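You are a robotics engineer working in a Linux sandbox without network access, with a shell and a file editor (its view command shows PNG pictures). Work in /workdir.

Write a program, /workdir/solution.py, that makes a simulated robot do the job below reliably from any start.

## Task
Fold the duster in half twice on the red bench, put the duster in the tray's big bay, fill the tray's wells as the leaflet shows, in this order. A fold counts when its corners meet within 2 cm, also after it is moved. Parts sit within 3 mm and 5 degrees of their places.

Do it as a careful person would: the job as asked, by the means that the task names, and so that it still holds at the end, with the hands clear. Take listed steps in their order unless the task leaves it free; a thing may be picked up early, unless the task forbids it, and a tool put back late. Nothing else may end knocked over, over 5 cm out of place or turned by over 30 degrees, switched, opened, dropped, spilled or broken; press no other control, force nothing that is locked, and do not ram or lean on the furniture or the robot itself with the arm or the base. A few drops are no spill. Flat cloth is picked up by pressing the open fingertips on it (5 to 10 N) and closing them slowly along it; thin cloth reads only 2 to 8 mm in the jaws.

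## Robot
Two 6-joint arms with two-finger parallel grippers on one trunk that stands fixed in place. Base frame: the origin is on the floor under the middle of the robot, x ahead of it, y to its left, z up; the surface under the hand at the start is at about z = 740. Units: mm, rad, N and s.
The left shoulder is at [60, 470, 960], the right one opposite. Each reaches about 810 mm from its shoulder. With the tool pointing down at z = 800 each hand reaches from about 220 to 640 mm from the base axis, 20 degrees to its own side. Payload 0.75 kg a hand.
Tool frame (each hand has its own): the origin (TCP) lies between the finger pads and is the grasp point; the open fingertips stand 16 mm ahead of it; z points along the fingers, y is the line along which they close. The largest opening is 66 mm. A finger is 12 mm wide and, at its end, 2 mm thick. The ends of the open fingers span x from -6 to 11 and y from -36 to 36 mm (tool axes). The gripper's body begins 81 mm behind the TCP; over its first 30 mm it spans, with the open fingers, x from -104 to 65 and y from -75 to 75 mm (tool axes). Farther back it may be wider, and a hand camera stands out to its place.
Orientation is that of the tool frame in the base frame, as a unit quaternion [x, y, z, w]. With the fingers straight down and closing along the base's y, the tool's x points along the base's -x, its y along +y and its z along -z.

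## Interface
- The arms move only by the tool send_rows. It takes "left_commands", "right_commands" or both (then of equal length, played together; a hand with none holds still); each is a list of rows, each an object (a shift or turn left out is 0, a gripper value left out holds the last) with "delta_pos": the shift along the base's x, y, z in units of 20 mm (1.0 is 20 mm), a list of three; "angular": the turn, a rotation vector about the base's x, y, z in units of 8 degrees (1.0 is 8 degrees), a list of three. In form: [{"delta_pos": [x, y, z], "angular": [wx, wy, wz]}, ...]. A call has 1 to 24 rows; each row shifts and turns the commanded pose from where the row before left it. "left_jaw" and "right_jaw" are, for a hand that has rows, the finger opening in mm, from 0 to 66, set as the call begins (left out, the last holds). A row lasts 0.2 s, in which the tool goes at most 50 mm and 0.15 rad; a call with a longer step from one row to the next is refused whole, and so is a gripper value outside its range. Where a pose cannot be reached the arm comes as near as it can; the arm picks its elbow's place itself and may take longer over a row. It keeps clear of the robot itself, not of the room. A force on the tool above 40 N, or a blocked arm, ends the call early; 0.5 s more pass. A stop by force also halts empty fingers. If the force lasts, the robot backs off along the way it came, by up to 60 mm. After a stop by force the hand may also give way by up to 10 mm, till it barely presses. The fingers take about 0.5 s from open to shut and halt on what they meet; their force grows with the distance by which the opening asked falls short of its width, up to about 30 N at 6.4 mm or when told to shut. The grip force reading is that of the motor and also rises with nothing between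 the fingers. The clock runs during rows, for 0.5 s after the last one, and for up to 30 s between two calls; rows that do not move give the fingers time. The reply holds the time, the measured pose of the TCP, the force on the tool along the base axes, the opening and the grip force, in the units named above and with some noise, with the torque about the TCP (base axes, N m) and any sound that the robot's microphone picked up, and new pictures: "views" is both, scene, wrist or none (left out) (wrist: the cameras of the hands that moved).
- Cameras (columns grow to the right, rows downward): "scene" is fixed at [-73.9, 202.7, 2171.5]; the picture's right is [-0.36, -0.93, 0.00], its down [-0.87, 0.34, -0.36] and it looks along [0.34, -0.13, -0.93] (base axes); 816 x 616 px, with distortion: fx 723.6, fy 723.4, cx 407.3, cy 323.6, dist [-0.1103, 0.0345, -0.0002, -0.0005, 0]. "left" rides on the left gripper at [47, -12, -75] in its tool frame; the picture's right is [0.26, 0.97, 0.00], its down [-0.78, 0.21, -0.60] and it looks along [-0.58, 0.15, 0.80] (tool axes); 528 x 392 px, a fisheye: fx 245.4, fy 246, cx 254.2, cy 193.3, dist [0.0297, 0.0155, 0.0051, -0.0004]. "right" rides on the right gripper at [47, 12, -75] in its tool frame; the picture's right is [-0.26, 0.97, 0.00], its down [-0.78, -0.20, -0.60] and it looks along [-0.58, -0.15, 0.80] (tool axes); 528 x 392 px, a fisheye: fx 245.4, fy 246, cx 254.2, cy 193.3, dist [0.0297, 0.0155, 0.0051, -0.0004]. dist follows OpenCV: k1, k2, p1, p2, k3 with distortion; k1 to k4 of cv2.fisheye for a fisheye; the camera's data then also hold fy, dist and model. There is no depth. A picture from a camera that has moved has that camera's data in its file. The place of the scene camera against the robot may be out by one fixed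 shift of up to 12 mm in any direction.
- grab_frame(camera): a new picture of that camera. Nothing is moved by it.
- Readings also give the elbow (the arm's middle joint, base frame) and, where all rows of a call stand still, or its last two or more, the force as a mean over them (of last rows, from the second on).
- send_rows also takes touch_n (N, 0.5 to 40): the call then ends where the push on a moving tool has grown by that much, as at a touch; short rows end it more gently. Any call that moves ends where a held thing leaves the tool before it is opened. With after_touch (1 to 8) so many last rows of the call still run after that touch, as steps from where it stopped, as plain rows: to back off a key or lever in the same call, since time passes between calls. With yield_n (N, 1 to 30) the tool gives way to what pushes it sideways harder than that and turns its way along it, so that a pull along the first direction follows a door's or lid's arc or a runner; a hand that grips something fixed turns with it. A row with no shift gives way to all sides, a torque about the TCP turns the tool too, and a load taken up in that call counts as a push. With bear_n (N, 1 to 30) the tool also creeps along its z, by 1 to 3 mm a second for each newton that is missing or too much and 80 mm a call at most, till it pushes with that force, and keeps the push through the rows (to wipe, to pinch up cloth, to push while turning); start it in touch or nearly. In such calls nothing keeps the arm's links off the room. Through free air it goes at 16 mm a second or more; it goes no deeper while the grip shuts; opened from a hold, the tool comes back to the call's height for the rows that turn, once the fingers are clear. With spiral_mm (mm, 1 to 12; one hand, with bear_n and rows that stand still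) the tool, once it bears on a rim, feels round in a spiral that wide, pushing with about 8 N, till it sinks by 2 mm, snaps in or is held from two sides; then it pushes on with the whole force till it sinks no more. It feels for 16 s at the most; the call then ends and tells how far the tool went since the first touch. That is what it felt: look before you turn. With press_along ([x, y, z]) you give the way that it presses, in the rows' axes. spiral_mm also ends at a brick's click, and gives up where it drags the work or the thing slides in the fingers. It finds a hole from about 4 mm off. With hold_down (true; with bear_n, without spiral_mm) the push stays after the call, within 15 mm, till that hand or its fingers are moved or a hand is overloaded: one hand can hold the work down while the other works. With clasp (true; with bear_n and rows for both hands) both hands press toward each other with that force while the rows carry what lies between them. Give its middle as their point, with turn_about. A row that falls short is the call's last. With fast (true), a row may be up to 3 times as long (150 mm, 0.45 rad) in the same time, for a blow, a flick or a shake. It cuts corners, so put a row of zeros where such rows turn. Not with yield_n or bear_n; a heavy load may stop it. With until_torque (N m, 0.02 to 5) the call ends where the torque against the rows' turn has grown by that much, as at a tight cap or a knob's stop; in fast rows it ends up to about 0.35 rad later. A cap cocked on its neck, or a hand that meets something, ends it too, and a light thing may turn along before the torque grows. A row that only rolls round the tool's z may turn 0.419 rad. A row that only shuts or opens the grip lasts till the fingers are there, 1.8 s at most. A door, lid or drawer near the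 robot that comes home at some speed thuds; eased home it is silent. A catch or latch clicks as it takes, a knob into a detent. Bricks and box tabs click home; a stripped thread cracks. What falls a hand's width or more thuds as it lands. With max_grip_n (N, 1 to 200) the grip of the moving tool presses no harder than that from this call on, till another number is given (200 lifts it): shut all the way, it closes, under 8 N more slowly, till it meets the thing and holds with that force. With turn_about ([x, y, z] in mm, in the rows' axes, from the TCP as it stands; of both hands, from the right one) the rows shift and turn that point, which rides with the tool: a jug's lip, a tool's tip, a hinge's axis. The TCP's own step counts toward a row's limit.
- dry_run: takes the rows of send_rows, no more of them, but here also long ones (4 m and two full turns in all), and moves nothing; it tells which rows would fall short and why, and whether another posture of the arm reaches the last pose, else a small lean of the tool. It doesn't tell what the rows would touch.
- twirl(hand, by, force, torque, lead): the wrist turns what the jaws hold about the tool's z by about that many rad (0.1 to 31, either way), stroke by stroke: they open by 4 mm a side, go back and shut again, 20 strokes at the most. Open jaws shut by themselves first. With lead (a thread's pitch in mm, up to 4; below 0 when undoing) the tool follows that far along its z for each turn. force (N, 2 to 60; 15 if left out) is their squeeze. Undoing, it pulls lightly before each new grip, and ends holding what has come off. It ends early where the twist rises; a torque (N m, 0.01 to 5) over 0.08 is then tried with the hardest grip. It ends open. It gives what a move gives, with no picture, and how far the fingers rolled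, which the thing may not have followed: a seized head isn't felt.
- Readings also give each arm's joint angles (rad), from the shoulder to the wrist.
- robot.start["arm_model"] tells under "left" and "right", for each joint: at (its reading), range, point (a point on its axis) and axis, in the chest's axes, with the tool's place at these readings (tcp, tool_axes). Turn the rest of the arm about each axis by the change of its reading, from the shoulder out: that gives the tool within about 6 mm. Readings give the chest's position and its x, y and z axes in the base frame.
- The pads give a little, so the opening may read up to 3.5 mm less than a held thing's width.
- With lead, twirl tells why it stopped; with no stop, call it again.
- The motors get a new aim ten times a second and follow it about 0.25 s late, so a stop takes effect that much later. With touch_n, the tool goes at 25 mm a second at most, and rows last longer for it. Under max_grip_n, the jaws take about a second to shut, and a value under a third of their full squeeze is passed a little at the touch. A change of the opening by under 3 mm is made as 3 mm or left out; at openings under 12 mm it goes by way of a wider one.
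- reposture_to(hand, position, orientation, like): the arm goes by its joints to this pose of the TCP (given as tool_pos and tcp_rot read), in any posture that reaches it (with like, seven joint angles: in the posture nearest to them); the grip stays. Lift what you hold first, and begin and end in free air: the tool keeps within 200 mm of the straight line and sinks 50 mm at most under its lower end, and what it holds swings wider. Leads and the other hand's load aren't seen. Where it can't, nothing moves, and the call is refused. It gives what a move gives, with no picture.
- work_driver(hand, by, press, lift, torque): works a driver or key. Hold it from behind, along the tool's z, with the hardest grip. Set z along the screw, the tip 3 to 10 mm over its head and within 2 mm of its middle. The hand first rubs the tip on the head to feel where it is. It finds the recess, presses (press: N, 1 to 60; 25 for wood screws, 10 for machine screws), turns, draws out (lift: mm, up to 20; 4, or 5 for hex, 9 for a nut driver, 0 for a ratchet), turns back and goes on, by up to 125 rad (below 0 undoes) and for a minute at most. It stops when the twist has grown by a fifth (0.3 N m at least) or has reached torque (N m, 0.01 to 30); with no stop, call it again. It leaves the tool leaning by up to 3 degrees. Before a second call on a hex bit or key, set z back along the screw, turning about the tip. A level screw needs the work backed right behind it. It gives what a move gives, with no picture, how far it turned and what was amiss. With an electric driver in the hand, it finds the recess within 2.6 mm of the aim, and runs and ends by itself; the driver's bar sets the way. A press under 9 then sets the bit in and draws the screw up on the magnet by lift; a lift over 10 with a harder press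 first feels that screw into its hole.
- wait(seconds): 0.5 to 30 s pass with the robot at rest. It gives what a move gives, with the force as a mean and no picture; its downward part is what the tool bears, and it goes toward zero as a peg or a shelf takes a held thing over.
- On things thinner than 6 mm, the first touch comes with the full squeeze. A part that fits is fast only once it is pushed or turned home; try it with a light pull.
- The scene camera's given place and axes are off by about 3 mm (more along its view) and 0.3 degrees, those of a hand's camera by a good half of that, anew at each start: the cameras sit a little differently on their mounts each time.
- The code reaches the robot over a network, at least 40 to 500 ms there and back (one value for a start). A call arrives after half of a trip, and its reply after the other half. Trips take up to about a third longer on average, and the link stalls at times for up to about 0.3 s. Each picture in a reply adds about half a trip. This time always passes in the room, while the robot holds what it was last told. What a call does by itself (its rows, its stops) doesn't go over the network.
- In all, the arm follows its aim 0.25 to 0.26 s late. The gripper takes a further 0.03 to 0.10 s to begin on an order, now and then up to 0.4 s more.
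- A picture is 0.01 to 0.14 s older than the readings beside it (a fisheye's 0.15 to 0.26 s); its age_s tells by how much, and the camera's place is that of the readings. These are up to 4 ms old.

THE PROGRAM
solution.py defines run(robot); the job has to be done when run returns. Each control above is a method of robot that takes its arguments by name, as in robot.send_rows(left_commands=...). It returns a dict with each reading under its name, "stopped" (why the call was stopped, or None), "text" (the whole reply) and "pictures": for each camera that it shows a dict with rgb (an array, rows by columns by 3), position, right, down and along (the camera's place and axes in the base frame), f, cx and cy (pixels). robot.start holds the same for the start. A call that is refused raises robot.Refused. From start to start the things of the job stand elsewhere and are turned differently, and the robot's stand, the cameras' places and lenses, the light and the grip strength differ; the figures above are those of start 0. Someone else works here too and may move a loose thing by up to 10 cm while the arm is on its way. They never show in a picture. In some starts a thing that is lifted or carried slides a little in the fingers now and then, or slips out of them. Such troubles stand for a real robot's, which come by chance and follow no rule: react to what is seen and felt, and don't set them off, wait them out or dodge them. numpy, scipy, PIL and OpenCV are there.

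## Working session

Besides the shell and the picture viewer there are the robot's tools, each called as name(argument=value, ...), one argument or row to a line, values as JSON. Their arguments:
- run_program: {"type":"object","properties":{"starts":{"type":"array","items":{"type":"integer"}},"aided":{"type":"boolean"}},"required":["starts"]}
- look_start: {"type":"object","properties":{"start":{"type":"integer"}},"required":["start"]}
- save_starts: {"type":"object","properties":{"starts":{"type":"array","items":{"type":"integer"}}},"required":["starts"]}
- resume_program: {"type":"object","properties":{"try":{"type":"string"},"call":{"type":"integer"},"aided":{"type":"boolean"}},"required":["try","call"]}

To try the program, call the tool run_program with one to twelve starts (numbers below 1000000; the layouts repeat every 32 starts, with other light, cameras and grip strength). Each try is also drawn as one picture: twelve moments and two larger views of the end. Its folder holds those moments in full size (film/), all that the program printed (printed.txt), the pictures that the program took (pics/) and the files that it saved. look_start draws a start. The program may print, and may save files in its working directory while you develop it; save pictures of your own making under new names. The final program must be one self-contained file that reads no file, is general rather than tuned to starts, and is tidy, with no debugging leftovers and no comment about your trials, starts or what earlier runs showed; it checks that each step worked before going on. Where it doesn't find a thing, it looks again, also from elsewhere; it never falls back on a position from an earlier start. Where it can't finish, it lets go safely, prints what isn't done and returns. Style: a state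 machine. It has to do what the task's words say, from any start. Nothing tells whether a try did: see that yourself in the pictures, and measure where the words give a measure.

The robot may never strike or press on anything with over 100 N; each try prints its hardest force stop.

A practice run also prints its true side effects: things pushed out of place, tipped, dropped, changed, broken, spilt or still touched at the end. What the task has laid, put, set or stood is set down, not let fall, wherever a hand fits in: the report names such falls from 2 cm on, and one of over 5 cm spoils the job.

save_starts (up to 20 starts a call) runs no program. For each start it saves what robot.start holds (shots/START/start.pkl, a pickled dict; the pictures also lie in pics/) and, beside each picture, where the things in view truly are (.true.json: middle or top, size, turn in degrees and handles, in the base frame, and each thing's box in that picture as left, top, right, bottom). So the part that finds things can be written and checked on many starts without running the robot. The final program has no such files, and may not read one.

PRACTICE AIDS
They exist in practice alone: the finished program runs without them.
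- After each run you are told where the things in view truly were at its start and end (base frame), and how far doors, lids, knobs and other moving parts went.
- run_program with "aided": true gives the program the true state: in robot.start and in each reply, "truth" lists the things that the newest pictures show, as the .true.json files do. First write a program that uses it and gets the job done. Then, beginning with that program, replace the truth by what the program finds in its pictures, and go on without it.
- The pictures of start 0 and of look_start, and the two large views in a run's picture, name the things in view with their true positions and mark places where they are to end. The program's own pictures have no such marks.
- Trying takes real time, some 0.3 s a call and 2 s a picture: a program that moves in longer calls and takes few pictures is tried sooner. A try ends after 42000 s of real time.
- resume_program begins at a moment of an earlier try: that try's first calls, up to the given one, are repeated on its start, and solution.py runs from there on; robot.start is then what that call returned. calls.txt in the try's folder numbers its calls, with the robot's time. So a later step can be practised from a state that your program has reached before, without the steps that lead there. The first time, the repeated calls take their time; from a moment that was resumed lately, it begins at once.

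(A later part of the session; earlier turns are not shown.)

```bash
cd /workdir/dev; cat src/00_head.py src/40_cloth.py
```

```text
"""Pack the wood care kit: spread and fold the duster, stow it, then fill the tray's wells.

Lengths are in mm and angles in rad. Places are given in the base frame; each arm is
calibrated against the bench and the tray, so that its true pose is known.
"""
import collections
import copy
import itertools
from dataclasses import dataclass

import cv2
import numpy as np
from scipy import ndimage
from scipy.optimize import least_squares
from scipy.spatial.transform import Rotation

BENCH_Z = 740.0
BENCH_SIZE = (700.0, 1300.0)
TRAY_SIZE = (356.0, 232.0)
TRAY_RIM_Z = BENCH_Z + 32
TRAY_PLATE_Z = BENCH_Z + 24
TRAY_FLOOR_Z = BENCH_Z + 8
WELL_DEPTH = TRAY_PLATE_Z - TRAY_FLOOR_Z
BIG_BAY = (63.0, 0.0, 214.0, 216.0)     # middle and size in the tray's frame
WELL_BAY = (-111.0, 0.0, 118.0, 216.0)

# The leaflet's plan in the order of its steps: middle and size of each part's well.
WELLS = {
    "beeswax tin": (-80.0, 0.0, 50.0),
    "soap bottle": (-80.0, -68.0, 38.0),
    "oil bottle": (-80.0, 68.0, 38.0),
    "cork rubber": (-145.0, -66.0, 32.0, 48.0),
    "cream filler stick": (-145.0, -6.0, 20.0, 20.0),
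    "red filler stick": (-145.0, 37.0, 20.0, 20.0),
    "black filler stick": (-145.0, 80.0, 20.0, 20.0),
}

HANDS = ("left", "right")
LEFT_SHOULDER = np.array([60.0, 470.0])
OPEN = 66.0
TIP = 16.0
UP = np.array([0.0, 0.0, 1.0])
DOWN = np.diag([-1.0, 1.0, -1.0])
DEG = np.pi / 180


class Trouble(Exception):
    """A step could not be carried out."""
# ---------------------------------------------------------------- seeing the duster

DUSTER = 314.0
CLOTH_Z = BENCH_Z + 2
CLOTH_GRID = Grid((170, 860), (-560, 400), 1.5)


def largest_patch(mask):
    count, labels, stats, _ = cv2.connectedComponentsWithStats(mask.astype(np.uint8))
    return labels == 1 + np.argmax(stats[1:, cv2.CC_STAT_AREA]) if count > 1 else mask > 0


def cloth_pixels(view, site):
    """Where a picture shows the duster, and where the bare bench.

    Its sheen is as pale as the tray's wood, so pale pixels count only off the tray.
    """
    rgb = cv2.GaussianBlur(balanced(view), (0, 0), 0.8)
    red, yellow = hues(rgb)
    tint = (red > 0.02) & (red < 0.32) & (rgb[..., 0] > 32)
    sure = cv2.morphologyEx(np.uint8(tint & (yellow > 0.58)), cv2.MORPH_OPEN, disc(1))
    pale = np.uint8(tint & (yellow > 0.26) & (rgb[..., 0] > 90))
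    blot_out(pale, view, to_world(site.tray, box_corners(
        *((-side / 2 - 4, side / 2 + 4) for side in TRAY_SIZE), (BENCH_Z, TRAY_RIM_Z + 3))))
    cloth = (cv2.dilate(sure, disc(1)) > 0) & (yellow > 0.45) | (cv2.erode(pale, disc(1)) > 0)
    return np.uint8(cloth), np.uint8(is_bench(rgb) & ~cloth)


@dataclass
class Corner:
    point: np.ndarray
    angle: float
    sides: np.ndarray       # the two directions in which the outline leaves it
    index: int

    @property
    def inward(self):
        return unit(self.sides.sum(0))


class Outline:
    """The duster's outline on the bench, carved out of several views."""

    def __init__(self, views, site, z=CLOTH_Z):
        points = CLOTH_GRID.points(z)
        seen, cloth, bench = np.zeros((3,) + points.shape[:2])
        for view in views:
            layers = np.dstack([view.clear, *cloth_pixels(view, site)]) * view.clear[..., None]
            layers = view.sample(layers.astype(np.float32), points) > 0.5
            seen, cloth, bench = seen + layers[..., 0], cloth + layers[..., 1], bench + layers[..., 2]
        self.bare = (bench > 0).astype(np.uint8)
        mask = ((2 * cloth >= np.maximum(seen, 1)) & (bench == 0)
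                & (outside_by(to_local(site.tray, points), *WELL_BAY) > 0)).astype(np.uint8)
        self.mask = ndimage.binary_fill_holes(
            largest_patch(cv2.morphologyEx(mask, cv2.MORPH_CLOSE, disc(2)))).astype(np.uint8)
        self.area = self.mask.sum() * CLOTH_GRID.step ** 2
        if self.area < 1000:
            raise Trouble("the duster is not in view")
        cells = cv2.findContours(self.mask, cv2.RETR_EXTERNAL, cv2.CHAIN_APPROX_NONE)[0][0][:, 0]
        loop = ndimage.gaussian_filter1d(CLOTH_GRID.place(cells), 1.0, axis=0, mode="wrap")
        run = np.r_[0, np.cumsum(norm(np.diff(loop, axis=0)))]
        marks = np.arange(run[-1])
        self.points = np.c_[np.interp(marks, run, loop[:, 0]), np.interp(marks, run, loop[:, 1]),
                            np.full(len(marks), z)]
        self.middle = points[self.mask > 0].mean(0)

    def covers(self, points):
        return sample(self.mask, CLOTH_GRID.cell(np.atleast_2d(points)), cv2.INTER_NEAREST) > 0

    def stretch(self, start, end):
        return self.points[np.arange(start, end) % len(self.points)]

    def corners(self, widest=135 * DEG):
        """The convex corners, with their sides fitted as straight lines."""
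        ahead, behind = (unit(np.roll(self.points, k, 0) - self.points) for k in (-18, 18))
        angles = np.arccos(np.clip((ahead * behind).sum(1), -1, 1))
        angles[~self.covers(self.points + unit(ahead + behind) * 6)] = np.pi
        found = []
        for i in np.flatnonzero((angles == ndimage.minimum_filter1d(angles, 31, mode="wrap"))
                                & (angles < widest)):
            runs = self.stretch(i + 5, i + 32), self.stretch(i - 31, i - 4)[::-1]
            sides = unit([run[14:].mean(0) - run[:13].mean(0) for run in runs])
            angle = np.arccos(np.clip(sides[0] @ sides[1], -1, 1))
            found.append(Corner(self.points[i] - unit(sides.sum(0)) * 2.5, angle, sides, i))
        return found

    def is_free(self, corner):
        """Whether the bare bench shows round a corner, so that no shadow of the robot cuts it."""
        around = corner.point + 10 * np.array([-corner.inward, *-corner.sides])
        return self.shows_bench(around).sum() >= 2

    def corner_near(self, point, inward, within):
        """The free corner that faces this way and lies nearest to a point, or None."""
        corners = [corner for corner in self.corners() if self.is_free(corner)
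                   and corner.inward @ inward > 0.6 and norm((corner.point - point)[:2]) < within]
        return min(corners, key=lambda corner: norm(corner.point - point), default=None)

    def crossing(self, point, inward, within):
        """Where a line through a point enters the outline from the bare bench, or None."""
        line = point + np.arange(-within, within, 0.5)[:, None] * inward
        inside = sample(self.mask.astype(np.float32), CLOTH_GRID.cell(line)) > 0.5
        entries = line[1:][inside[1:] & ~inside[:-1]]
        return next((entry for entry in entries if self.shows_bench(entry - inward * 6)[0]), None)

    def shows_bench(self, points):
        return sample(self.bare, CLOTH_GRID.cell(np.atleast_2d(points)), cv2.INTER_NEAREST) > 0

    def box(self):
        """The short and the long side of the smallest rectangle round it."""
        return sorted(cv2.minAreaRect(np.float32(self.points[:, :2]))[1])

    def meeting(self, point, ways):
        """Where the two sides that leave a point these ways would meet if their corner were
        not turned over."""
        normals, levels = [], []
        for way in ways:
            marks = point + np.arange(25, 80, 3)[:, None] * unit(way)
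            run = self.points[norm(self.points - marks[:, None]).argmin(1), :2]
            dx, dy, x, y = cv2.fitLine(np.float32(run), cv2.DIST_HUBER, 0, 0.01, 0.01)[:, 0]
            normals.append((dy, -dx))
            levels.append(dy * x - dx * y)
        return at_height(np.linalg.lstsq(normals, levels, rcond=None)[0], point[2])

    def frame(self):
        """The meetings of its four sides: near left, near right, far right and far left."""
        box = np.c_[cv2.boxPoints(cv2.minAreaRect(np.float32(self.points[:, :2]))), [self.middle[2]] * 4]
        box = box[np.argsort([heading(corner - box.mean(0)) for corner in box])]
        box = np.roll(box, -np.argmin(unit(np.roll(box, -1, 0) - box)[:, 1]), 0)
        return np.array([self.meeting(box[i], box[[i - 1, i - 3]] - box[i]) for i in range(4)])


def is_spread(outline):
    """Whether it lies open, with a side toward the robot."""
    frame = outline.frame()
    sides = np.roll(frame, -1, 0) - frame
    short = 45 if outline.area > 0.88 * DUSTER ** 2 else 20
    return (outline.area > 0.62 * DUSTER ** 2 and -short < norm(sides[0]) - DUSTER < 10
            and abs(unit(sides[0])[0]) < 0.4 and abs(unit(sides[[1, 3]]) @ unit(sides[0])).max() < 0.25)


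def is_folded(outline, times):
    """Whether its outline is that of a duster folded in half so many times."""
    excess = outline.box() - DUSTER / np.array([2, times])
    return outline.area > 0.88 * DUSTER ** 2 / 2 ** times and -12 < excess.min() and excess.max() < 28


def see_duster(rig, site, target=None, z=CLOTH_Z):
    """Look at the duster with both hands, then from above with the arms out of the way."""
    target = np.array([site.front + 190, site.lane, z]) if target is None else target
    travel(rig, {arm: arm.gazing((min(target[0], 430), site.lane + arm.side * 210, 1080), target,
                                 below=14 * DEG) for arm in rig.arms},
           jaws=dict.fromkeys(rig.arms, OPEN))
    views = [rig.look(arm) for arm in rig.arms]
    travel(rig, {arm: arm.rest for arm in rig.arms})
    outline = Outline(views + [rig.overview()], site, z)
    dbg("see", outline.area / DUSTER ** 2, np.array(outline.box()), [(*k.point[:2].astype(int).tolist(), round(k.angle / DEG)) for k in outline.corners()])
    dbg("   frame", outline.frame()[:, :2].round().tolist())
    keep("outline", outline)
    return outline


class CloseLook:
    """A corner of the laid out duster, whose sides leave it about these ways, as the hand over it
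    sees it: its tip, and how much of a square corner is missing there."""

    def __init__(self, view, site, guess, ways):
        self.outline, inward = Outline([view], site), unit(ways.sum(0))
        points = self.outline.points[norm(self.outline.points - guess) < 65]
        if len(points) < 20:
            raise Trouble("the duster's corner is not where it should be")
        depth = points @ inward - (points @ inward).min()
        self.view, self.ways = view, ways
        self.point = points[depth < 2].mean(0) - inward * 2
        self.blunt = np.ptp(points[depth < 7] @ np.cross(inward, UP)) / 2 - 7
        dbg("   near corner", self.point, self.point - guess, self.blunt)

    def side(self):
        """The way that its first side runs, if enough of that shows."""
        marks = [self.outline.crossing(self.point + self.ways[0] * far, self.ways[1], 25) for far in range(15, 140, 10)]
        marks = np.array([mark for mark in marks if mark is not None])
        return unit(marks[-3:].mean(0) - marks[:3].mean(0)) if len(marks) > 6 else self.ways[0]


def see_near_corners(rig, site, outline):
    frame = outline.frame()
    guesses = {rig.left: (frame[0], unit(frame[[3, 1]] - frame[0])),
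               rig.right: (frame[1], unit(frame[[2, 0]] - frame[1]))}
    poses = {arm: arm.eased(point + ways.sum(0) * 18 + UP * 75, heading(ways.sum(0)), tip=TIP)
             for arm, (point, ways) in guesses.items()}
    if not all(poses.values()) or min(room(pose, OPEN, site.blocks()) for pose in poses.values()) < 5:
        raise Trouble("the hands can't get over the duster's corners")
    travel(rig, poses, jaws=dict.fromkeys(poses, OPEN))
    return {arm: CloseLook(rig.look(arm), site, *guess) for arm, guess in guesses.items()}


def are_sharp(corners, within=9.0):
    return max(corner.blunt for corner in corners.values()) < within


def is_flat_hem(corners, short):
    """Whether two corners are sharp and the hem between them is at most this much too short."""
    left, right = (corner.point for corner in corners.values())
    return are_sharp(corners) and -short < norm(left - right) - DUSTER < 14


def edge_axes(corners):
    """The middle of the edge between two corners (left, right), and the directions along it to the
    left and across it."""
    left, right = (corner.point for corner in corners.values())
    return (left + right) / 2, unit(left - right), np.cross(unit(left - right), UP)


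def edge_strength(image):
    """The response to long, sharp steps of brightness; soft shading gives none."""
    y, x = np.mgrid[-14:15, -14:15]
    responses = []
    for angle in np.arange(0, 180, 15) * DEG:
        u, v = x * np.cos(angle) + y * np.sin(angle), y * np.cos(angle) - x * np.sin(angle)
        narrow, wide = (u * np.exp(-(u / width) ** 2 / 2 - (v / 5.5) ** 2 / 2) for width in (1.6, 4))
        responses.append(abs(cv2.filter2D(image, -1, narrow / (u * narrow).sum() - wide / (u * wide).sum())))
    return np.max(responses, 0)


def corner_miss(view, site, point, ways):
    """How far the top ply's tip seems to lie from the outermost one, at a corner of the folded duster
    whose sides leave it these ways; infinite if edges run across the top."""
    step, radius = 0.5, 16
    marks = np.arange(-20, 180, step)
    points = point + marks[:, None, None] * ways[0] + marks[:, None] * ways[1]
    cloth = largest_patch(view.sample(cloth_pixels(view, site)[0] & view.clear, points))
    edges = edge_strength(view.sample(np.log(balanced(view)[..., :2].mean(-1) + 5), points, cv2.INTER_CUBIC))
    near, beyond = np.s_[:110, :110], np.s_[110:220, 110:220]
    if not (cloth[near].any() and cloth[beyond].any()):
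        return np.inf
    calm = np.uint8(cloth & (edges < 3.6 * min(np.median(edges[beyond][cloth[beyond]]), 0.0045)))
    ruffled = (cv2.erode(np.uint8(cloth), disc(44)) > calm).sum() * step ** 2
    top = ndimage.binary_fill_holes(largest_patch(cv2.morphologyEx(calm[:220, :220], cv2.MORPH_OPEN, disc(2))))
    cells = np.argwhere(largest_patch(cv2.erode(np.uint8(top), disc(radius)))) - radius
    miss = norm(cells - np.argwhere(cloth[near]).min(0)).min(initial=np.inf) * step - 6
    dbg("   miss", miss, ruffled)
    return miss if ruffled < 120 else np.inf


def open_corner_miss(rig, site, outline):
    """The corner_miss of the twice folded duster's four corners, by a close look from outside,
    which lets a raised tip count too."""
    arm, frame = rig.left, outline.frame()
    ways = unit(frame[[3, 1]] - frame[0])
    pose = arm.eased(frame[0] + ways.sum(0) * 6 + UP * 34, heading(ways.sum(0)), tip=TIP)
    if abs(heading(ways[0])) > 33 * DEG or not pose or room(pose, OPEN, site.blocks()) < 5:
        return np.inf
    travel(rig, {arm: pose}, jaws={arm: OPEN})
    view = rig.look(arm)
    keep("peek", frame, TC(), "X", 0)
    travel(rig, {arm: arm.rest})
    return corner_miss(view, site, frame[0], ways)
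```

```bash
cd /workdir/dev; cat src/43_pinch.py src/45_fold.py
```

```text
# ---------------------------------------------------------------- holding the duster

CORNER_GAP, EDGE_GAP = 44.0, 34.0       # openings that gather a corner and an edge
HEM_GAP, HEM_BITE = 30.0, 29.0          # the opening at a hem, and how much of it is over the cloth
SCOOP_GAP, SCOOP_BITE = 42.0, 32.0      # the same for two plies
STOW_BITE = 28.0
CORNER_DEPTH = 0.45     # how far inside a corner the fingertips meet, as a share of the opening
EMPTY_GAP = 0.6         # shut jaws read less with nothing between them
LOOSE_GAP = 5.5         # two plies that read more let the inner one slide out
PRESS_N = 8.5           # as read, with the joints' friction
HANDS_APART = 18.0


def tip_of(arm):
    return arm.p + arm.axes[:, 2] * TIP


def press(rig, poses):
    """Press fingertips on the bench in these poses (arm -> pose), keeping the jaws level."""
    def aim(arm, force):
        q = arm.as_read(*poses[arm])[2]
        p, axes = arm.offset(*poses[arm], q, -arm.give(q, HAND_LENGTH + TIP) * force)
        return p, turn(along(yaw_of(axes)) * rolls[arm]) @ axes

    forces, rolls = dict.fromkeys(poses, 7.0), dict.fromkeys(poses, 0.0)
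    for _ in range(5):
        rig.move({arm: [aim(arm, force)] for arm, force in forces.items()}, speed=50, free=False, rest=2)
        dbg("   press", [(a.name[0], round(a.force[2]), round(a.axes[2, 1] / DEG, 1), round(tip_of(a)[2], 1)) for a in forces])
        askew = {arm: arm.axes[2, 1] - poses[arm][1][2, 1] for arm in forces}
        forces = {arm: force + 3 * (arm.force[2] < PRESS_N) for arm, force in forces.items()
                  if arm.force[2] < PRESS_N or abs(askew[arm]) > 0.45 * DEG}
        for arm in forces:
            rolls[arm] -= 0.8 * askew[arm]
        if not forces:
            return


def pinch_poses(arm, site, point, ridge, gap, price=lambda yaw, pitch: 0.0):
    """(cost, pose) of the poses whose open fingertips both touch the bench at a point, the best
    first: upright, and shutting across the heading ridge."""
    found, point = [], at_height(point, BENCH_Z + 1)
    point[2] += site.floor(point) - BENCH_Z
    for yaw, pitch in itertools.product(ridge + np.arange(0, 360, 12) * DEG,
                                        np.arange(-28, 50, 7) * DEG):
        cost = 2 * wrap(yaw - ridge, np.pi) ** 2 + 0.5 * abs(pitch) + price(yaw, pitch)
        pose = pitched(point, yaw, pitch, TIP)
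        if cost < 6 and room(pose, gap, site.blocks()) > 5 and arm.reaches(*pose):
            found.append((cost + 8 * max(0, 0.12 - arm.slack(*pose)), pose))
    return sorted(found, key=lambda choice: choice[0])


def holds_cloth(arm):
    return EMPTY_GAP <= arm.gap < 12


def check_holding(arms):
    for arm in arms:
        if not holds_cloth(arm):
            raise Trouble(f"the {arm.name} hand does not hold the duster")


def hover(rig, site, poses):
    """Bring open hands over their poses; gives the duster's outline as each of them sees it."""
    above = {arm: aloft(arm, shifted(pose, UP * 12 - pose[1][:, 2] * 38), 0) for arm, pose in poses.items()}
    if len(poses) == 2 and norm(poses[rig.left][0] - poses[rig.right][0]) < 200:
        travel(rig, {rig.right: above[rig.right]})
    travel(rig, above, jaws=dict.fromkeys(poses, OPEN))
    outlines = {arm: Outline([rig.look(arm)], site, site.floor(p) + CLOTH_Z - BENCH_Z)
                for arm, (p, _) in poses.items()}
    for arm, (p, axes) in poses.items():
        if not outlines[arm].covers(p + axes[:, 2] * TIP + BALL * 14).any():
            raise Trouble("the duster is not where it was")
    return outlines


def pinch(rig, poses, gap, rise=20.0):
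    """Press the fingertips on the cloth, shut them along it and raise it a little."""
    rig.move({arm: [shifted(pose, UP * 18)] for arm, pose in poses.items()},
             jaws=dict.fromkeys(poses, gap))
    press(rig, poses)
    dbg("   pressed", [(a.name[0], round(yaw_of(a.axes) / DEG), round(norm(tilt_of(a.axes)) / DEG), a.p - p[0], a.force.round(), rig.look(a) and "") for a, p in poses.items()])
    rig.grip(dict.fromkeys(poses, 0), rows=6, max_grip_n=40)
    rig.move({arm: [shifted(pose, UP * rise)] for arm, pose in poses.items()}, speed=60)
    dbg("   pinched", [arm.gap for arm in poses], [tip_of(arm) for arm in poses])


def corner_poses(arm, site, corner, gap):
    """The pinch_poses at a corner, with a price on those whose camera faces off the duster."""
    return pinch_poses(arm, site, corner.point + corner.inward * gap * CORNER_DEPTH,
                       heading(corner.inward), gap,
                       lambda yaw, pitch: 1.5 * (along(yaw) @ corner.inward < 0.2))


def pinch_corner(rig, site, arm, corner, gap):
    """Pinch a corner, keeping off the other hand. Gives the hand's heading less that of the
    corner's diagonal."""
    other = rig.other(arm)
    pose = next((pose for _, pose in corner_poses(arm, site, corner, gap)
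                 if all(apart({arm: shifted(pose, UP * rise), other: other.aim}, OPEN) > HANDS_APART
                        for rise in (0, 50, 100))), None)
    if pose is None:
        raise Trouble(f"the {arm.name} hand can't get at the duster's corner")
    seen = hover(rig, site, {arm: pose})[arm].corner_near(corner.point, corner.inward, 30) or corner
    dbg("   close look", arm.name, seen.point - corner.point, round(seen.angle / DEG))
    pinch(rig, {arm: shifted(pose, at_height(seen.point - corner.point, 0))}, gap)
    check_holding([arm])
    return wrap(yaw_of(pose[1]) - heading(seen.inward))


@dataclass
class Edge:
    """A place on the duster's outline."""
    point: np.ndarray
    inward: np.ndarray

    def poses(self, arm, site, inset, gap, price):
        return pinch_poses(arm, site, self.point + self.inward * inset, heading(self.inward), gap, price)


def facing(direction, weight, best_pitch=0.0):
    """A price on the poses whose camera faces otherwise."""
    return lambda yaw, pitch: weight * abs(wrap(yaw - heading(direction))) + abs(pitch - best_pitch)


def best_pair(choices, gap=OPEN):
    """The cost and the poses of the best two choices (arm -> pinch_poses) that leave each other room."""
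    pairs = itertools.product(*(own[:30] for own in choices.values()))
    for pair in sorted(pairs, key=lambda pair: sum(cost ** 2 for cost, _ in pair)):
        poses = {arm: pose for arm, (_, pose) in zip(choices, pair)}
        if apart(poses, gap) > 10:
            return sum(cost for cost, _ in pair), poses
    return np.inf, None


def plan_edges(site, edges, inset, weight):
    """The best_pair for pinching two edges (arm -> Edge) that face each other."""
    return best_pair({arm: edge.poses(arm, site, inset, EDGE_GAP, facing(edge.inward, weight))
                      for arm, edge in edges.items()})


def find_edges(rig, site, edges, poses):
    """The poses, shifted as far as a close look shows their edges to be off."""
    if not poses:
        raise Trouble("the hands can't get at the duster's edges")
    found = {}
    for arm, outline in hover(rig, site, poses).items():
        seen = outline.crossing(edges[arm].point, edges[arm].inward, 25)
        if seen is None:
            raise Trouble("the duster's edge is not where it should be")
        dbg("   edge", arm.name, seen - edges[arm].point)
        found[arm] = shifted(poses[arm], seen - edges[arm].point)
    return found


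def release(rig, arms):
    rig.grip(dict.fromkeys(arms, 22), rows=4)
    rig.move({arm: [aloft(arm, shifted(arm.aim, UP * 25 - arm.aim[1][:, 2] * 35), 0)] for arm in arms},
             speed=80, rest=2)


def scoop(rig, poses, inward):
    """Take all plies at an edge: one finger pins them while the other pushes them up against it."""
    poses = {arm: (p + UP, turn(leaning(heading(inward), 2.5 * DEG)) @ axes) for arm, (p, axes) in poses.items()}
    rig.move({arm: [shifted(pose, UP * 18)] for arm, pose in poses.items()}, jaws=dict.fromkeys(poses, SCOOP_GAP))
    press(rig, poses)
    dbg("   scoop", [(a.name[0], round(yaw_of(a.axes) / DEG), round(norm(tilt_of(a.axes)) / DEG), a.p - p[0], a.force.round(), rig.look(a) and "") for a, p in poses.items()])
    for gap, lead in zip(np.linspace(SCOOP_GAP, 0, 4)[1:], (4, 0, 0)):
        rig.move({arm: [shifted(arm.aim, inward * (SCOOP_GAP / 6 + lead))] for arm in poses},
                 jaws=dict.fromkeys(poses, gap), free=False, max_grip_n=40)
    rig.grip(dict.fromkeys(poses, 0), rows=4)
    for _ in range(8):
        loose = [arm for arm in poses if arm.gap > LOOSE_GAP]
        dbg("   squeeze", [arm.gap for arm in poses])
        if not loose:
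            break
        rig.grip(dict.fromkeys(loose, 14))
        rig.grip(dict.fromkeys(loose, 0), rows=4, max_grip_n=200)
    rig.move({arm: [shifted(pose, inward * SCOOP_GAP / 2 + UP * 20)] for arm, pose in poses.items()}, speed=60)
    dbg("   scooped", [arm.gap for arm in poses], [tip_of(arm) for arm in poses])


class Hold:
    """Both hands holding the duster along a line.

    The span is that line's length, and the yaws are the hands' headings when it runs along y.
    """

    def __init__(self, rig, site, span=None, yaws=None):
        self.rig, self.site = rig, site
        self.span = span or norm(self.line()) + 3
        self.yaws = yaws or {arm: yaw_of(arm.axes) - self.swing() for arm in rig.arms}
        self.last = {arm: arm.aim for arm in rig.arms}

    def line(self):
        return tip_of(self.rig.left) - tip_of(self.rig.right)

    def middle(self):
        return tip_of(self.rig.right) + self.line() / 2

    def swing(self):
        return wrap(heading(self.line()) - np.pi / 2)

    def at(self, x, y, height, swing=0.0, slack=0.0):
        """The next poses, with the line's middle this high over the bench."""
        half = along(swing + np.pi / 2) * (self.span - slack) / 2
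        self.last = pair_poses({arm: np.array([x, y, BENCH_Z + height]) + half * arm.side for arm in self.yaws},
                               {arm: yaw + swing for arm, yaw in self.yaws.items()},
                               self.last, self.site.blocks() if height < 80 else self.site.fixtures())
        return self.last

    def go(self, *steps, speed=100.0, rest=1):
        done = self.rig.move({arm: [step[arm] for step in steps] for arm in self.rig.arms},
                             speed, rest=rest)
        dbg("   go", [(a.gap, tip_of(a).round(), round(yaw_of(a.axes)/DEG), round(norm(tilt_of(a.axes))/DEG)) for a in self.rig.arms])
        check_holding(self.rig.arms)
        if not done:
            raise Trouble(f"the duster could not be moved: {self.rig.halt}")

    def lift(self, length, x, y):
        """Raise the line till this length hangs from it, turning it to run along y."""
        start, swing = self.middle() - UP * BENCH_Z, self.swing()
        end = np.array([x, y, length + 30])
        slack = max(self.span - norm(self.line()), 0)
        stages = [(0.35, 0.35, 0), (0.8, 0.75, 0)] + [
            (1, 1, turned) for turned in np.linspace(0, 1, 2 + int(abs(swing) / 0.35))[1:]]
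        self.go(*(self.at(*(start + (end - start) * [share, share, rise]), swing * (1 - turned),
                          slack * (1 - turned)) for share, rise, turned in stages), speed=120)

    def draw_on(self, length, y, *route):
        """Let this length hang in front of the bench, then draw it on over the edge, which
        smooths it, by a route of (x, height)."""
        before = self.site.front - 24
        self.go(self.at(before, y, length + 30), rest=3)
        self.go(*(self.at(x, y, height) for x, height in ((before, 75 + length / 2), *route)), speed=80)


def put_down_duster(rig, site, y):
    """Lay the duster on the bench at this y, however the hands have it."""
    holding = [arm for arm in rig.arms if holds_cloth(arm)]
    for arm in rig.arms:
        if arm not in holding and norm(arm.p - arm.rest[0]) > 30:
            rig.grip({arm: arm.gap + 14})
            rig.move({arm: [aloft(arm, shifted(arm.aim, -arm.aim[1][:, 2] * 20))]}, speed=90)
            travel(rig, {arm: arm.rest}, jaws={arm: OPEN})
    if not holding:
        return
    if max(tip_of(arm)[2] for arm in holding) > BENCH_Z + 60:
        x, spread = max(site.front, 270), 110 * (len(holding) - 1)
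        rig.move({arm: [arm.eased(np.array([x + ahead, y + arm.side * spread, BENCH_Z + height]),
                                  -arm.side * np.pi / 4, most=80 * DEG, tip=TIP) or arm.aim
                        for ahead, height in ((70, 380), (100, 200), (250, 25))] for arm in holding},
                 speed=110)
    rig.grip(dict.fromkeys(holding, 30), rows=4)
    travel(rig, {arm: arm.rest for arm in holding})
# ---------------------------------------------------------------- spreading the duster

def lay_flat(hold):
    front, length = hold.site.front, DUSTER - 24
    end = hold.site.hem + length - 10
    hold.lift(DUSTER, max(front + 60, 360), hold.site.lane)
    hold.draw_on(length + 15, hold.site.lane, (front + 90, 150), (end - 60, 90), (end, 12))
    release(hold.rig, hold.rig.arms)


def take_side(rig, site, outline, attempt):
    """Pinch one ply at both ends of a straight side; None if the duster has none within reach.

    A side that is too short is stretched a little, which draws its pleats out.
    """
    frame, plans = outline.frame(), []
    blunt = norm(outline.points - frame[:, None]).min(1)
    for i in (0, 1, 3) if outline.area > 0.55 * DUSTER ** 2 else (0,):
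        ends = frame[[i, i - 3]]
        across, short = np.cross(unit(ends[0] - ends[1]), UP), DUSTER - 6 - norm(ends[0] - ends[1])
        fault = abs(short) / 25 + blunt[[i, i - 3]].max() / 20
        if fault > 3 or not outline.covers(np.linspace(*ends, 12)[1:-1] + across * 30).all():
            continue
        left, right = sorted(ends, key=lambda point: -point[1])
        edges = {arm: Edge(point + across * 34, unit(right - left) * arm.side)
                 for arm, point in zip(rig.arms, (left, right))}
        cost, poses = plan_edges(site, edges, 20, 0.5)
        plans.append((cost / 2 + fault - abs(across[0]) * (-1) ** attempt / 2, short, edges, poses))
    _, short, edges, poses = min(plans, key=lambda plan: plan[0], default=[None] * 4)
    if not poses or outline.area < 0.42 * DUSTER ** 2:
        return None
    dbg("take side", [plan[:2] for plan in plans], [edge.point for edge in edges.values()])
    poses = find_edges(rig, site, edges, poses)
    pinch(rig, poses, EDGE_GAP)
    check_holding(poses)
    hold = Hold(rig, site)
    hold.span += np.clip(short, 0, 25) - sum(EDGE_GAP / 2 * abs(arm.axes[:, 1] @ edge.inward)
                                             for arm, edge in edges.items())
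    return hold


def edge_spots(outline):
    """Places just inside the outline, a hand's width from a corner: (fault, point, inward)."""
    spots = []
    for corner, sign in itertools.product(outline.corners(), (1, -1)):
        run = outline.stretch(corner.index + sign * 75 - 15, corner.index + sign * 75 + 15)
        point, way = run.mean(0), unit(run[-1] - run[0])
        inward = np.cross(UP, way) * (1 if outline.covers(point + np.cross(UP, way) * 8)[0] else -1)
        bend = abs(unit(point - corner.point) @ inward) + (75 - norm(point - corner.point)) / 30
        spots.append((bend + abs(corner.angle - 85 * DEG), point + inward * 12, inward))
    return spots


def pinch_nearest_corner(rig, site, arm, middle):
    """Have a hand pinch the corner of the duster that lies nearest to the robot."""
    travel(rig, {arm: arm.gazing(middle + [-10, arm.side * 150, 210], middle, below=5 * DEG)},
           jaws={arm: OPEN})
    outline = Outline([rig.look(arm), rig.overview()], site)
    short = max(site.front + 45, 300) - outline.points[:, 0].min()
    if short > 0:
        holder = rig.other(arm)
        pose = holder.eased(tip_of(holder) + np.array([0.6, 0, 0.9]) * (short + 15), yaw_of(holder.axes),
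                            most=80 * DEG, tip=TIP)
        rig.move({holder: [pose or holder.aim]}, speed=80, rest=2)
        dbg("drawn further", short, pose is not None)
        outline = Outline([rig.look(arm), rig.overview()], site)
    keep("outline", outline)
    corner = min(filter(outline.is_free, outline.corners(150 * DEG)),
                 key=lambda corner: corner.point[0], default=None)
    if corner is None:
        raise Trouble("the duster trails no corner")
    dbg("nearest corner", corner.point, corner.angle / DEG)
    return pinch_corner(rig, site, arm, corner, CORNER_GAP)


def pinch_heap(rig, site, outline, attempt):
    """Pinch a heaped duster beside one of its corners; a tight bundle, whose sides are creases,
    by its top ply. Gives the arm that did it."""
    width, length = outline.box()
    if (length < 0.8 * DUSTER or attempt and width < 0.55 * DUSTER) and attempt % 4 < 3:
        corners = sorted(outline.corners(), key=lambda corner: corner.point @ [3, -1, 0])
        spots = [(0, corner.point + corner.inward * 42 + corner.sides[attempt % 2] * 45, corner.inward)
                 for corner in corners]
        gap, skipped = 30 + 6 * (attempt % 4), attempt // 4
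    else:
        spots = sorted(edge_spots(outline), key=lambda spot: spot[0] + (spot[1][1] - site.lane) / 400)
        gap, skipped = 40, attempt % 3
    for _, point, inward in spots[skipped:] + spots + [(0, outline.middle, along(0))]:
        for arm in sorted(rig.arms, key=lambda arm: arm.side * (site.lane + 40 - point[1])):
            for _, pose in pinch_poses(arm, site, point, heading(inward), gap):
                dbg("first grip", arm.name, point, gap)
                hover(rig, site, {arm: pose})
                pinch(rig, {arm: pose}, gap)
                check_holding([arm])
                return arm
    raise Trouble("the duster lies out of reach")


def shake_out(rig, site, outline, attempt):
    """Take a heaped duster by two neighbouring corners.

    Hung from a point beside one corner, it trails the opposite corner. Stretched between these
    two it falls in a lopsided fold that bares a third corner, next to the second.
    """
    front, y = site.front, site.lane
    first = pinch_heap(rig, site, outline, attempt)
    second, yaw, start = rig.other(first), yaw_of(first.axes), (outline.middle + tip_of(first)) / 2
    lane = first.side * 30 + y * 0.7
    route = [first.eased(np.array([x, y, BENCH_Z + height]), yaw, most=80 * DEG, tip=TIP) for x, y, height in (
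        (min(start[0], 480), start[1], 240), (front + 60, lane, 420), (front - 50, lane, 420),
        (front - 25, lane, 230), (front + 120, lane, 170),
        (max(front, 270) + 315, lane + first.side * 40, 140))]
    if not all(route) or not rig.move({first: route}, speed=110):
        raise Trouble("the duster could not be lifted")
    check_holding([first])
    twists = {second: pinch_nearest_corner(rig, site, second, np.array([front + 130, lane, CLOTH_Z]))}
    hold = Hold(rig, site, min(norm(tip_of(first) - tip_of(second)) + 25, 350),
                {first: yaw, second: -second.side * np.pi / 2})
    hold.lift(245, max(front + 60, 360), y + 15)
    hold.draw_on(245, y + 15, (front + 90, 80), (max(front + 50, 330) + 203, 50))
    release(rig, [first])
    twists[first] = pinch_nearest_corner(rig, site, first, np.array([front + 110, y, CLOTH_Z]))
    yaws = {arm: twists[arm] - arm.side * np.pi / 4 for arm in rig.arms}
    gathered = sum(CORNER_GAP * (CORNER_DEPTH / np.sqrt(2) + abs(np.cos(yaw)) / 2) for yaw in yaws.values())
    dbg("spans", DUSTER - 10 - gathered, norm(hold.line()))
    return Hold(rig, site, min(DUSTER - 10 - gathered, norm(hold.line()) + 15), yaws)


# ---------------------------------------------------------------- folding the duster

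HEM_MARGIN, END_MARGIN = 36.0, 34.0     # from a corner to the hand that holds it
END_SAG = 2.0           # how much of its margin a held end loses by hanging in a curve
HEM_SKEW = 1.7 * DEG    # how far the trailing hem swings as the held one is laid on it
STAGGER = 2.0           # of the first fold's plies, against what the second fold makes them slide
# The ways of the held edge, as (distance from the trailing edge, height). Their tops set the crease.
FIRST_ARC = ((138, 140), (160, 116), (98, 98), (58, 60))
SECOND_ARC = ((135, 135), (160, 132), (117, 100), (78, 60))
WIPE_GAP = 24.0
WIPE_LINES = (115, 27)  # from the near edge
LET_GO_HEIGHT = 11.0


def hem_poses(rig, site, points, inward, gap, bite, facings):
    """Poses that shut across a hem at these points (arm -> point), the cameras facing given ways."""
    ridge = heading(inward) + np.pi / 2
    _, poses = best_pair({arm: pinch_poses(arm, site, point + inward * (bite - gap / 2), ridge, gap,
                                           facing(facings[arm], 8)) for arm, point in points.items()}, gap)
    return find_edges(rig, site, {arm: Edge(point, inward) for arm, point in points.items()}, poses)


def drop_hem(hold):
    """Open the jaws a little above the cloth, which lets what they had gathered unfold."""
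    hold.rig.grip(dict.fromkeys(hold.last, 50), rows=5)
    hold.rig.move({arm: [aloft(arm, shifted(pose, UP * 40), 0)] for arm, pose in hold.last.items()}, speed=60)


def fold_once(rig, site, corners):
    """Hang the spread duster from its near hem, draw its lower half onto the bench and lay the
    held hem over the trailing one."""
    (_, way, ahead), length, y = edge_axes(corners), DUSTER - HEM_BITE, site.strip_y
    points = {arm: corner.point - way * arm.side * HEM_MARGIN for arm, corner in corners.items()}
    keep("rec", "before", dict(margin=HEM_MARGIN))
    pinch(rig, hem_poses(rig, site, points, ahead, HEM_GAP, HEM_BITE, {arm: -way * arm.side for arm in points}),
          HEM_GAP)
    check_holding(rig.arms)
    hold = Hold(rig, site, DUSTER - 2 * HEM_MARGIN - 5)
    hold.lift(length, max(site.front + 60, hold.middle()[0]), y)
    hold.draw_on(length, y, (site.front + 90, 150), (site.hem + length - 40, 100))
    middle, way, ahead = np.array([site.hem + 10, y, CLOTH_Z]), along(np.pi / 2), along(0)

    def over(short, height):
        return hold.at(*(middle + ahead * short + way * STAGGER)[:2], height, heading(ahead) + HEM_SKEW)

    for arc in (FIRST_ARC[1:], FIRST_ARC):
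        hold.go(*(over(*step) for step in arc), speed=80, rest=2)
        ends = {arm: CloseLook(rig.look(arm), site, middle + way * arm.side * DUSTER / 2,
                               np.array([ahead, -way * arm.side])) for arm in rig.arms}
        keep("rec", "over", dict(ends=np.array([e.point for e in ends.values()]), blunt=np.array([min(e.blunt, 99) for e in ends.values()])))
        middle, way, ahead = edge_axes(ends)
        if not is_flat_hem(ends, 22):
            hold.go(hold.at(site.hem + length - 40, y, 90), hold.at(site.hem + length, y, 12))
            release(rig, rig.arms)
            raise Trouble("the duster's trailing hem did not lie flat")
    for _ in range(2):
        hold.go(over(HEM_BITE - 6, 30), speed=60, rest=2)
    drop_hem(hold)
    keep("rec", "laid", dict(h=30, x=[rig.look(a) and 0 for a in rig.arms]))


def fold_again(rig, site, corners):
    """Lift the once folded duster's right end, draw its left end into the reach of both hands
    and lay the one on the other."""
    (_, way, ahead), corner = edge_axes(corners), corners[rig.right].point
    points = {rig.left: corner + ahead * END_MARGIN, rig.right: corner + ahead * (DUSTER / 2 - 14)}
    keep("rec", "strip", dict(margin=END_MARGIN))
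    scoop(rig, hem_poses(rig, site, points, way, SCOOP_GAP, SCOOP_BITE, dict.fromkeys(points, ahead)), way)
    check_holding(rig.arms)
    if rig.left.gap > LOOSE_GAP + 1:
        raise Trouble("the left hand does not hold both plies fast")
    hold = Hold(rig, site, norm(points[rig.left] - points[rig.right]) - 2)

    tail = corner + way * 146

    def over(short, height):
        spot = tail + ahead * (END_MARGIN - END_SAG + hold.span / 2) - way * short
        return hold.at(*spot[:2], height, heading(way))

    for arc in (((134, 80), (187, 160), *SECOND_ARC[1:]), SECOND_ARC):
        hold.go(*(over(*step) for step in arc), speed=80, rest=2)
        seen = CloseLook(rig.look(rig.left), site, tail, np.array([ahead, -way]))
        tail, ahead = seen.point, unit(ahead + 2 * seen.side())
        way = np.cross(UP, ahead)
        keep("rec", "over", dict(ends=seen.point, blunt=np.array([seen.blunt]), gaps=[a.gap for a in rig.arms], a=round(heading(ahead) / DEG)))
    keep("rec", "again", dict(ends=tail))
    lay_end(hold, over, way)
    keep("rec", "laid", dict(h=LET_GO_HEIGHT, x=rig.look(rig.left) and 0))


def lay_end(hold, over, way):
    """Bring the held end low and draw the loosened jaws off it, which unrolls what they gathered."""
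    rig = hold.rig
    beyond = over(-12, LET_GO_HEIGHT)
    for short, rise in ((20, 9), (12, 0)):
        hold.go(both_shifted(beyond, UP * rise - way * (SCOOP_BITE + short)), speed=60, rest=2)
    keep("rec", "down2", dict(tips=np.array([tip_of(a) for a in rig.arms]), x=rig.look(rig.left) and 0))
    rig.grip(dict.fromkeys(rig.arms, 18), rows=4)
    rig.move({arm: [pose, aloft(arm, shifted(pose, UP * 50), 0)] for arm, pose in beyond.items()}, speed=50)


def smooth(rig, site, end, way):
    """Stroke the duster flat, this way toward a point of its left or right edge, while the other
    hand holds it down."""
    arm, holder = sorted(rig.arms, key=lambda arm: -arm.side * way[1])
    stroke, back = way * 88, heading(-way)
    _, poses = best_pair({
        arm: [(cost, pose) for cost, pose in pinch_poses(arm, site, end - way * 68, back, WIPE_GAP,
                                                         facing(way, 3, -28 * DEG))
              if room(shifted(pose, stroke), WIPE_GAP, site.blocks()) > 5],
        holder: pinch_poses(holder, site, end - way * 139, back, 14, facing(-way, 3, -21 * DEG))}, WIPE_GAP)
    if not poses:
        raise Trouble("the hands have no room to smooth the duster")
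    travel(rig, {arm: shifted(poses[arm], UP * 45 + way * 40), holder: shifted(poses[holder], UP * 30)},
           jaws={arm: WIPE_GAP, holder: 14})
    press(rig, {holder: shifted(poses[holder], UP * 2)})
    rig.move({arm: [shifted(poses[arm], UP * 24)]})
    rig.move({arm: [shifted(poses[arm], step) for step in (UP, stroke + UP, stroke + UP * 55)]}, speed=50)
    rig.move({holder: [shifted(poses[holder], UP * 50)]}, speed=80)


def stow(rig, site, corner):
    """Scoop up the folded duster's closed corner, swing the duster in line with its way and draw it
    over the tray's rim into the big bay."""
    arm, way, ridge = rig.right, along(site.tray[2] - np.pi / 4), heading(corner.inward) + np.pi / 2
    choices = pinch_poses(arm, site, corner.point + corner.inward * (STOW_BITE - SCOOP_GAP / 2), ridge, SCOOP_GAP,
                          lambda yaw, pitch: 8 * abs(wrap(yaw - ridge, np.pi)))
    if not choices:
        raise Trouble("the right hand can't get at the folded duster")
    pose = choices[0][1]
    seen = hover(rig, site, {arm: pose})[arm].corner_near(corner.point, corner.inward, 30) or corner
    scoop(rig, {arm: shifted(pose, at_height(seen.point - corner.point, 0))}, corner.inward)
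    check_holding([arm])
    keep("rec", "Xs", dict(v=1, g=arm.gap))
    yaw = heading(-way) + wrap(yaw_of(pose[1]) - heading(corner.inward))
    end = site.on_tray(*BIG_BAY[:2], TRAY_FLOOR_Z) + way * (110 - STOW_BITE)
    swing = along(heading(corner.inward) + 50 * DEG) * 220 * max(wrap(heading(way) - heading(corner.inward)), 0)
    places = [end - way * back + UP * height for back, height in ((280, 55), (200, 62), (120, 62), (50, 45), (0, 14))
              if back < max((end - tip_of(arm) - swing) @ way - 20, 60)]
    route = [arm.eased(place, yaw, tip=TIP) for place in (tip_of(arm) + swing + UP * 10, *places)]
    if not route[-1] or not rig.move({arm: list(filter(None, route))}, speed=60):
        raise Trouble("the duster could not be drawn into the tray")
    check_holding([arm])
    release(rig, [arm])
```

```bash
cd /workdir/dev; cat devtail.py; cat mkpeek.py; cat r12.py; ls -la /workdir/tmp | head -30; ls /workdir
```

```text
# ---- development only
import pickle as _pk, traceback as _tb, time as _time, base64 as _b64, zlib as _zl
_LOG=[];_TXT=open('log.txt','w');_STATE=[]
def dbg(*a):
    with np.printoptions(precision=1,suppress=True,linewidth=200):
        _TXT.write('[%d] '%(len(_LOG)-1)+' '.join(('%.2f'%x if isinstance(x,(float,np.floating)) else str(x)) for x in a)+'\n');_TXT.flush()
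_print=print
def print(*a): dbg('PRINT',*a)
def _pack(r):
    r=dict(r);r.pop('text',None)
    r['pictures']={k:{**p,'rgb':cv2.imencode('.png',np.ascontiguousarray(p['rgb']))[1]} for k,p in r.get('pictures',{}).items()}
    return r
class _Rec:
    n=0;tt=0
    def __init__(s,robot):
        _Rec.me=s;s._r=robot;s.start=robot.start
        for c in ('left','right','scene'):
            if c not in s.start['pictures']: s.start['pictures'][c]=robot.grab_frame(camera=c)['pictures'][c];_Rec.n+=1
        s.Refused=robot.Refused;_LOG.append(('start',{},_pack(robot.start)));s.truth={};s._t(robot.start)
    def _t(s,r):
        t=r.get('truth') or []
        for x in (t['things'] if isinstance(t,dict) else t): s.truth[x['name']]=x
    def __getattr__(s,n):
        def f(**k):
            r=getattr(s._r,n)(**k);_LOG.append((n,k,_pack(r)));s._t(r);s.last=r;s.tt=r.get('t',s.tt);_Rec.n+=1
            for l in r['text'].split('\n'):
                if l and not l.startswith(('t:','left_','right_','chest','picture','truth','taken')) and 'joints allow' not in l and 'stops so far' not in l: dbg('   >>',l[:250])
            return r
        return f
def _wrap(main):
    def run(robot):
        try: main(_Rec(robot))
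        except Exception: dbg(_tb.format_exc());_print(_tb.format_exc()[-100:])
        pics=[p for l in _LOG for p in l[2]['pictures'].values()]
        for k in range(0,len(pics),40):
            _pk.dump([p['rgb'] for p in pics[k:k+40]],open('pics%d.pkl'%(k//40),'wb'))
        for k,p in enumerate(pics): p['rgb']=k
        _pk.dump((_LOG,_STATE),open('log.pkl','wb'))
    return run
def keep(*a):
    if a[0]=='rec': return rec(a[1],**a[2])
    if a[0] in('outline','truth'):
        d=_Rec.me.truth.get('duster');C=None
        if d:
            C=np.array(d['own_corners']);D=norm(C[:,None]-C)[np.triu_indices(4,1)]
            dbg('   TRUTH',a[1] if a[0]=='truth' else '',C.astype(int).tolist(),d.get('lies_open'),D[D<70].round(),{k:v for k,v in d.items() if k not in('name','centre','corners','top_z','own_corners','lies_open','box')} or '')
        if a[0]=='outline': a=('outline',a[1].points,[(k.point,k.angle) for k in a[1].corners()],C)
    if a[0]=='off' and a[1] in _Rec.me.truth:
        T=_Rec.me.truth;t=T['wooden kit tray'];dbg('   TOFF',np.array(T[a[1]]['centre'])-t['centre']-rot_z((t['yaw']+90)*DEG)@[*WELLS[a[1]][:2],-8+SHAPES[a[1]].height/2],a[2],t['yaw'],T[a[1]]['tilt'])
    if a[0]=='state': dbg('STATE',*a[1:],'call',_Rec.n,'t',round(getattr(_Rec.me,'tt',0)))
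    if a[0]=='part' and a[1] in _Rec.me.truth: t=_Rec.me.truth[a[1]];dbg('   TRUTH',t['centre'],t.get('yaw'),t.get('tilt'))
    _STATE.append((len(_LOG)-1,_Rec.n)+a)
def restore(rig,c):
    rig.scene_error=np.array(c[2])
    for a,e in zip(rig.arms,c[3:]): a.error=np.array(e);a.resync()
    return Site(np.array(c[0]),np.array(c[1]))
import json as _js
def TC(): return np.array(_Rec.me.truth['duster']['own_corners']) if 'duster' in _Rec.me.truth else np.zeros((4,3))
def rec(tag,**k): dbg('REC',_js.dumps(dict(tag=tag,C=TC().round(1).tolist(),**{a:(np.round(b,1).tolist() if isinstance(b,np.ndarray) else b) for a,b in k.items()})))
import sys,pickle,glob,re,json
from lib import *
import sol
D=[]
for n in sys.argv[1:]:
  for d in sorted(glob.glob(f'/workdir/runs/{n}_start*')):
    if "STATE find_parts" not in open(d+"/log.txt").read(): continue
    st=d.split('start')[-1];o=Off(n,st);l=o.l
    for s in l.S:
        if s[2]=='outline': ol=s[3]
        if s[2]=='peek':
            v=o.view(s[0]);D.append(dict(run=n,st=st,i=s[0],F=s[3],C=s[4],tag=s[5],a=s[6],view=v,site=o.site,ol=ol))
pickle.dump(D,open('/workdir/tmp/peeks.pkl','wb'))
import collections
print(collections.Counter((d['run'],d['tag'],d['a']) for d in D))
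# state sequence
import sys,glob,re
ab=dict(survey='',find_parts='P',read_duster='',clear_lane='',shake_out='K',spread='s',fold_once='1',check_strip='',fold_again='2',smooth='w',check_packet='',stow='T',check_bay='',next_part='',hand_over='h',seat='S',check_wells='W',unfold='U')
import collections;tr=collections.Counter()
for d in sorted(glob.glob(f'/workdir/runs/{int(sys.argv[1]):03d}_start*')):
    o=''
    for l in open(d+'/log.txt'):
        w=l.split()
        if len(w)>2 and w[1]=='STATE': o+=ab.get(w[2],'?')+(f'({w[-1]}) ' if w[2]=='stow' else '')
        if len(w)>2 and w[1]=='UNFOLD' and w[2]!='-1': o+='u'+w[2]+'.'
        if len(w)>2 and w[1]=='PRINT': o+='!';tr[' '.join(w[2:])[:90]]+=1
    print(d.split('start')[1],o[:150])
for k,v in tr.most_common(): print(v,k)
total 221300
drwxr-xr-x 2 agent agent      4096 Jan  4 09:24 .
drwxr-xr-x 8 agent agent      4096 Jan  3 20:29 ..
-rw-r--r-- 1 agent agent   1135847 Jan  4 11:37 a.png
-rw-r--r-- 1 agent agent   1391578 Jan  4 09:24 b.png
-rw-r--r-- 1 agent agent    811548 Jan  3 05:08 left.png
-rw-r--r-- 1 agent agent         0 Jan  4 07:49 log.txt
-rw-r--r-- 1 agent agent   2557767 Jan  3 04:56 m0.png
-rw-r--r-- 1 agent agent   2794146 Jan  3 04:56 m1.png
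-rw-r--r-- 1 agent agent   2691869 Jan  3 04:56 m2.png
-rw-r--r-- 1 agent agent   2811322 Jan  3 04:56 m3.png
-rw-r--r-- 1 agent agent 211441917 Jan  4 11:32 peeks.pkl
-rw-r--r-- 1 agent agent    945245 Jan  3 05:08 right.png
dev
pics
runs
shots
solution.py
start0
tmp
```

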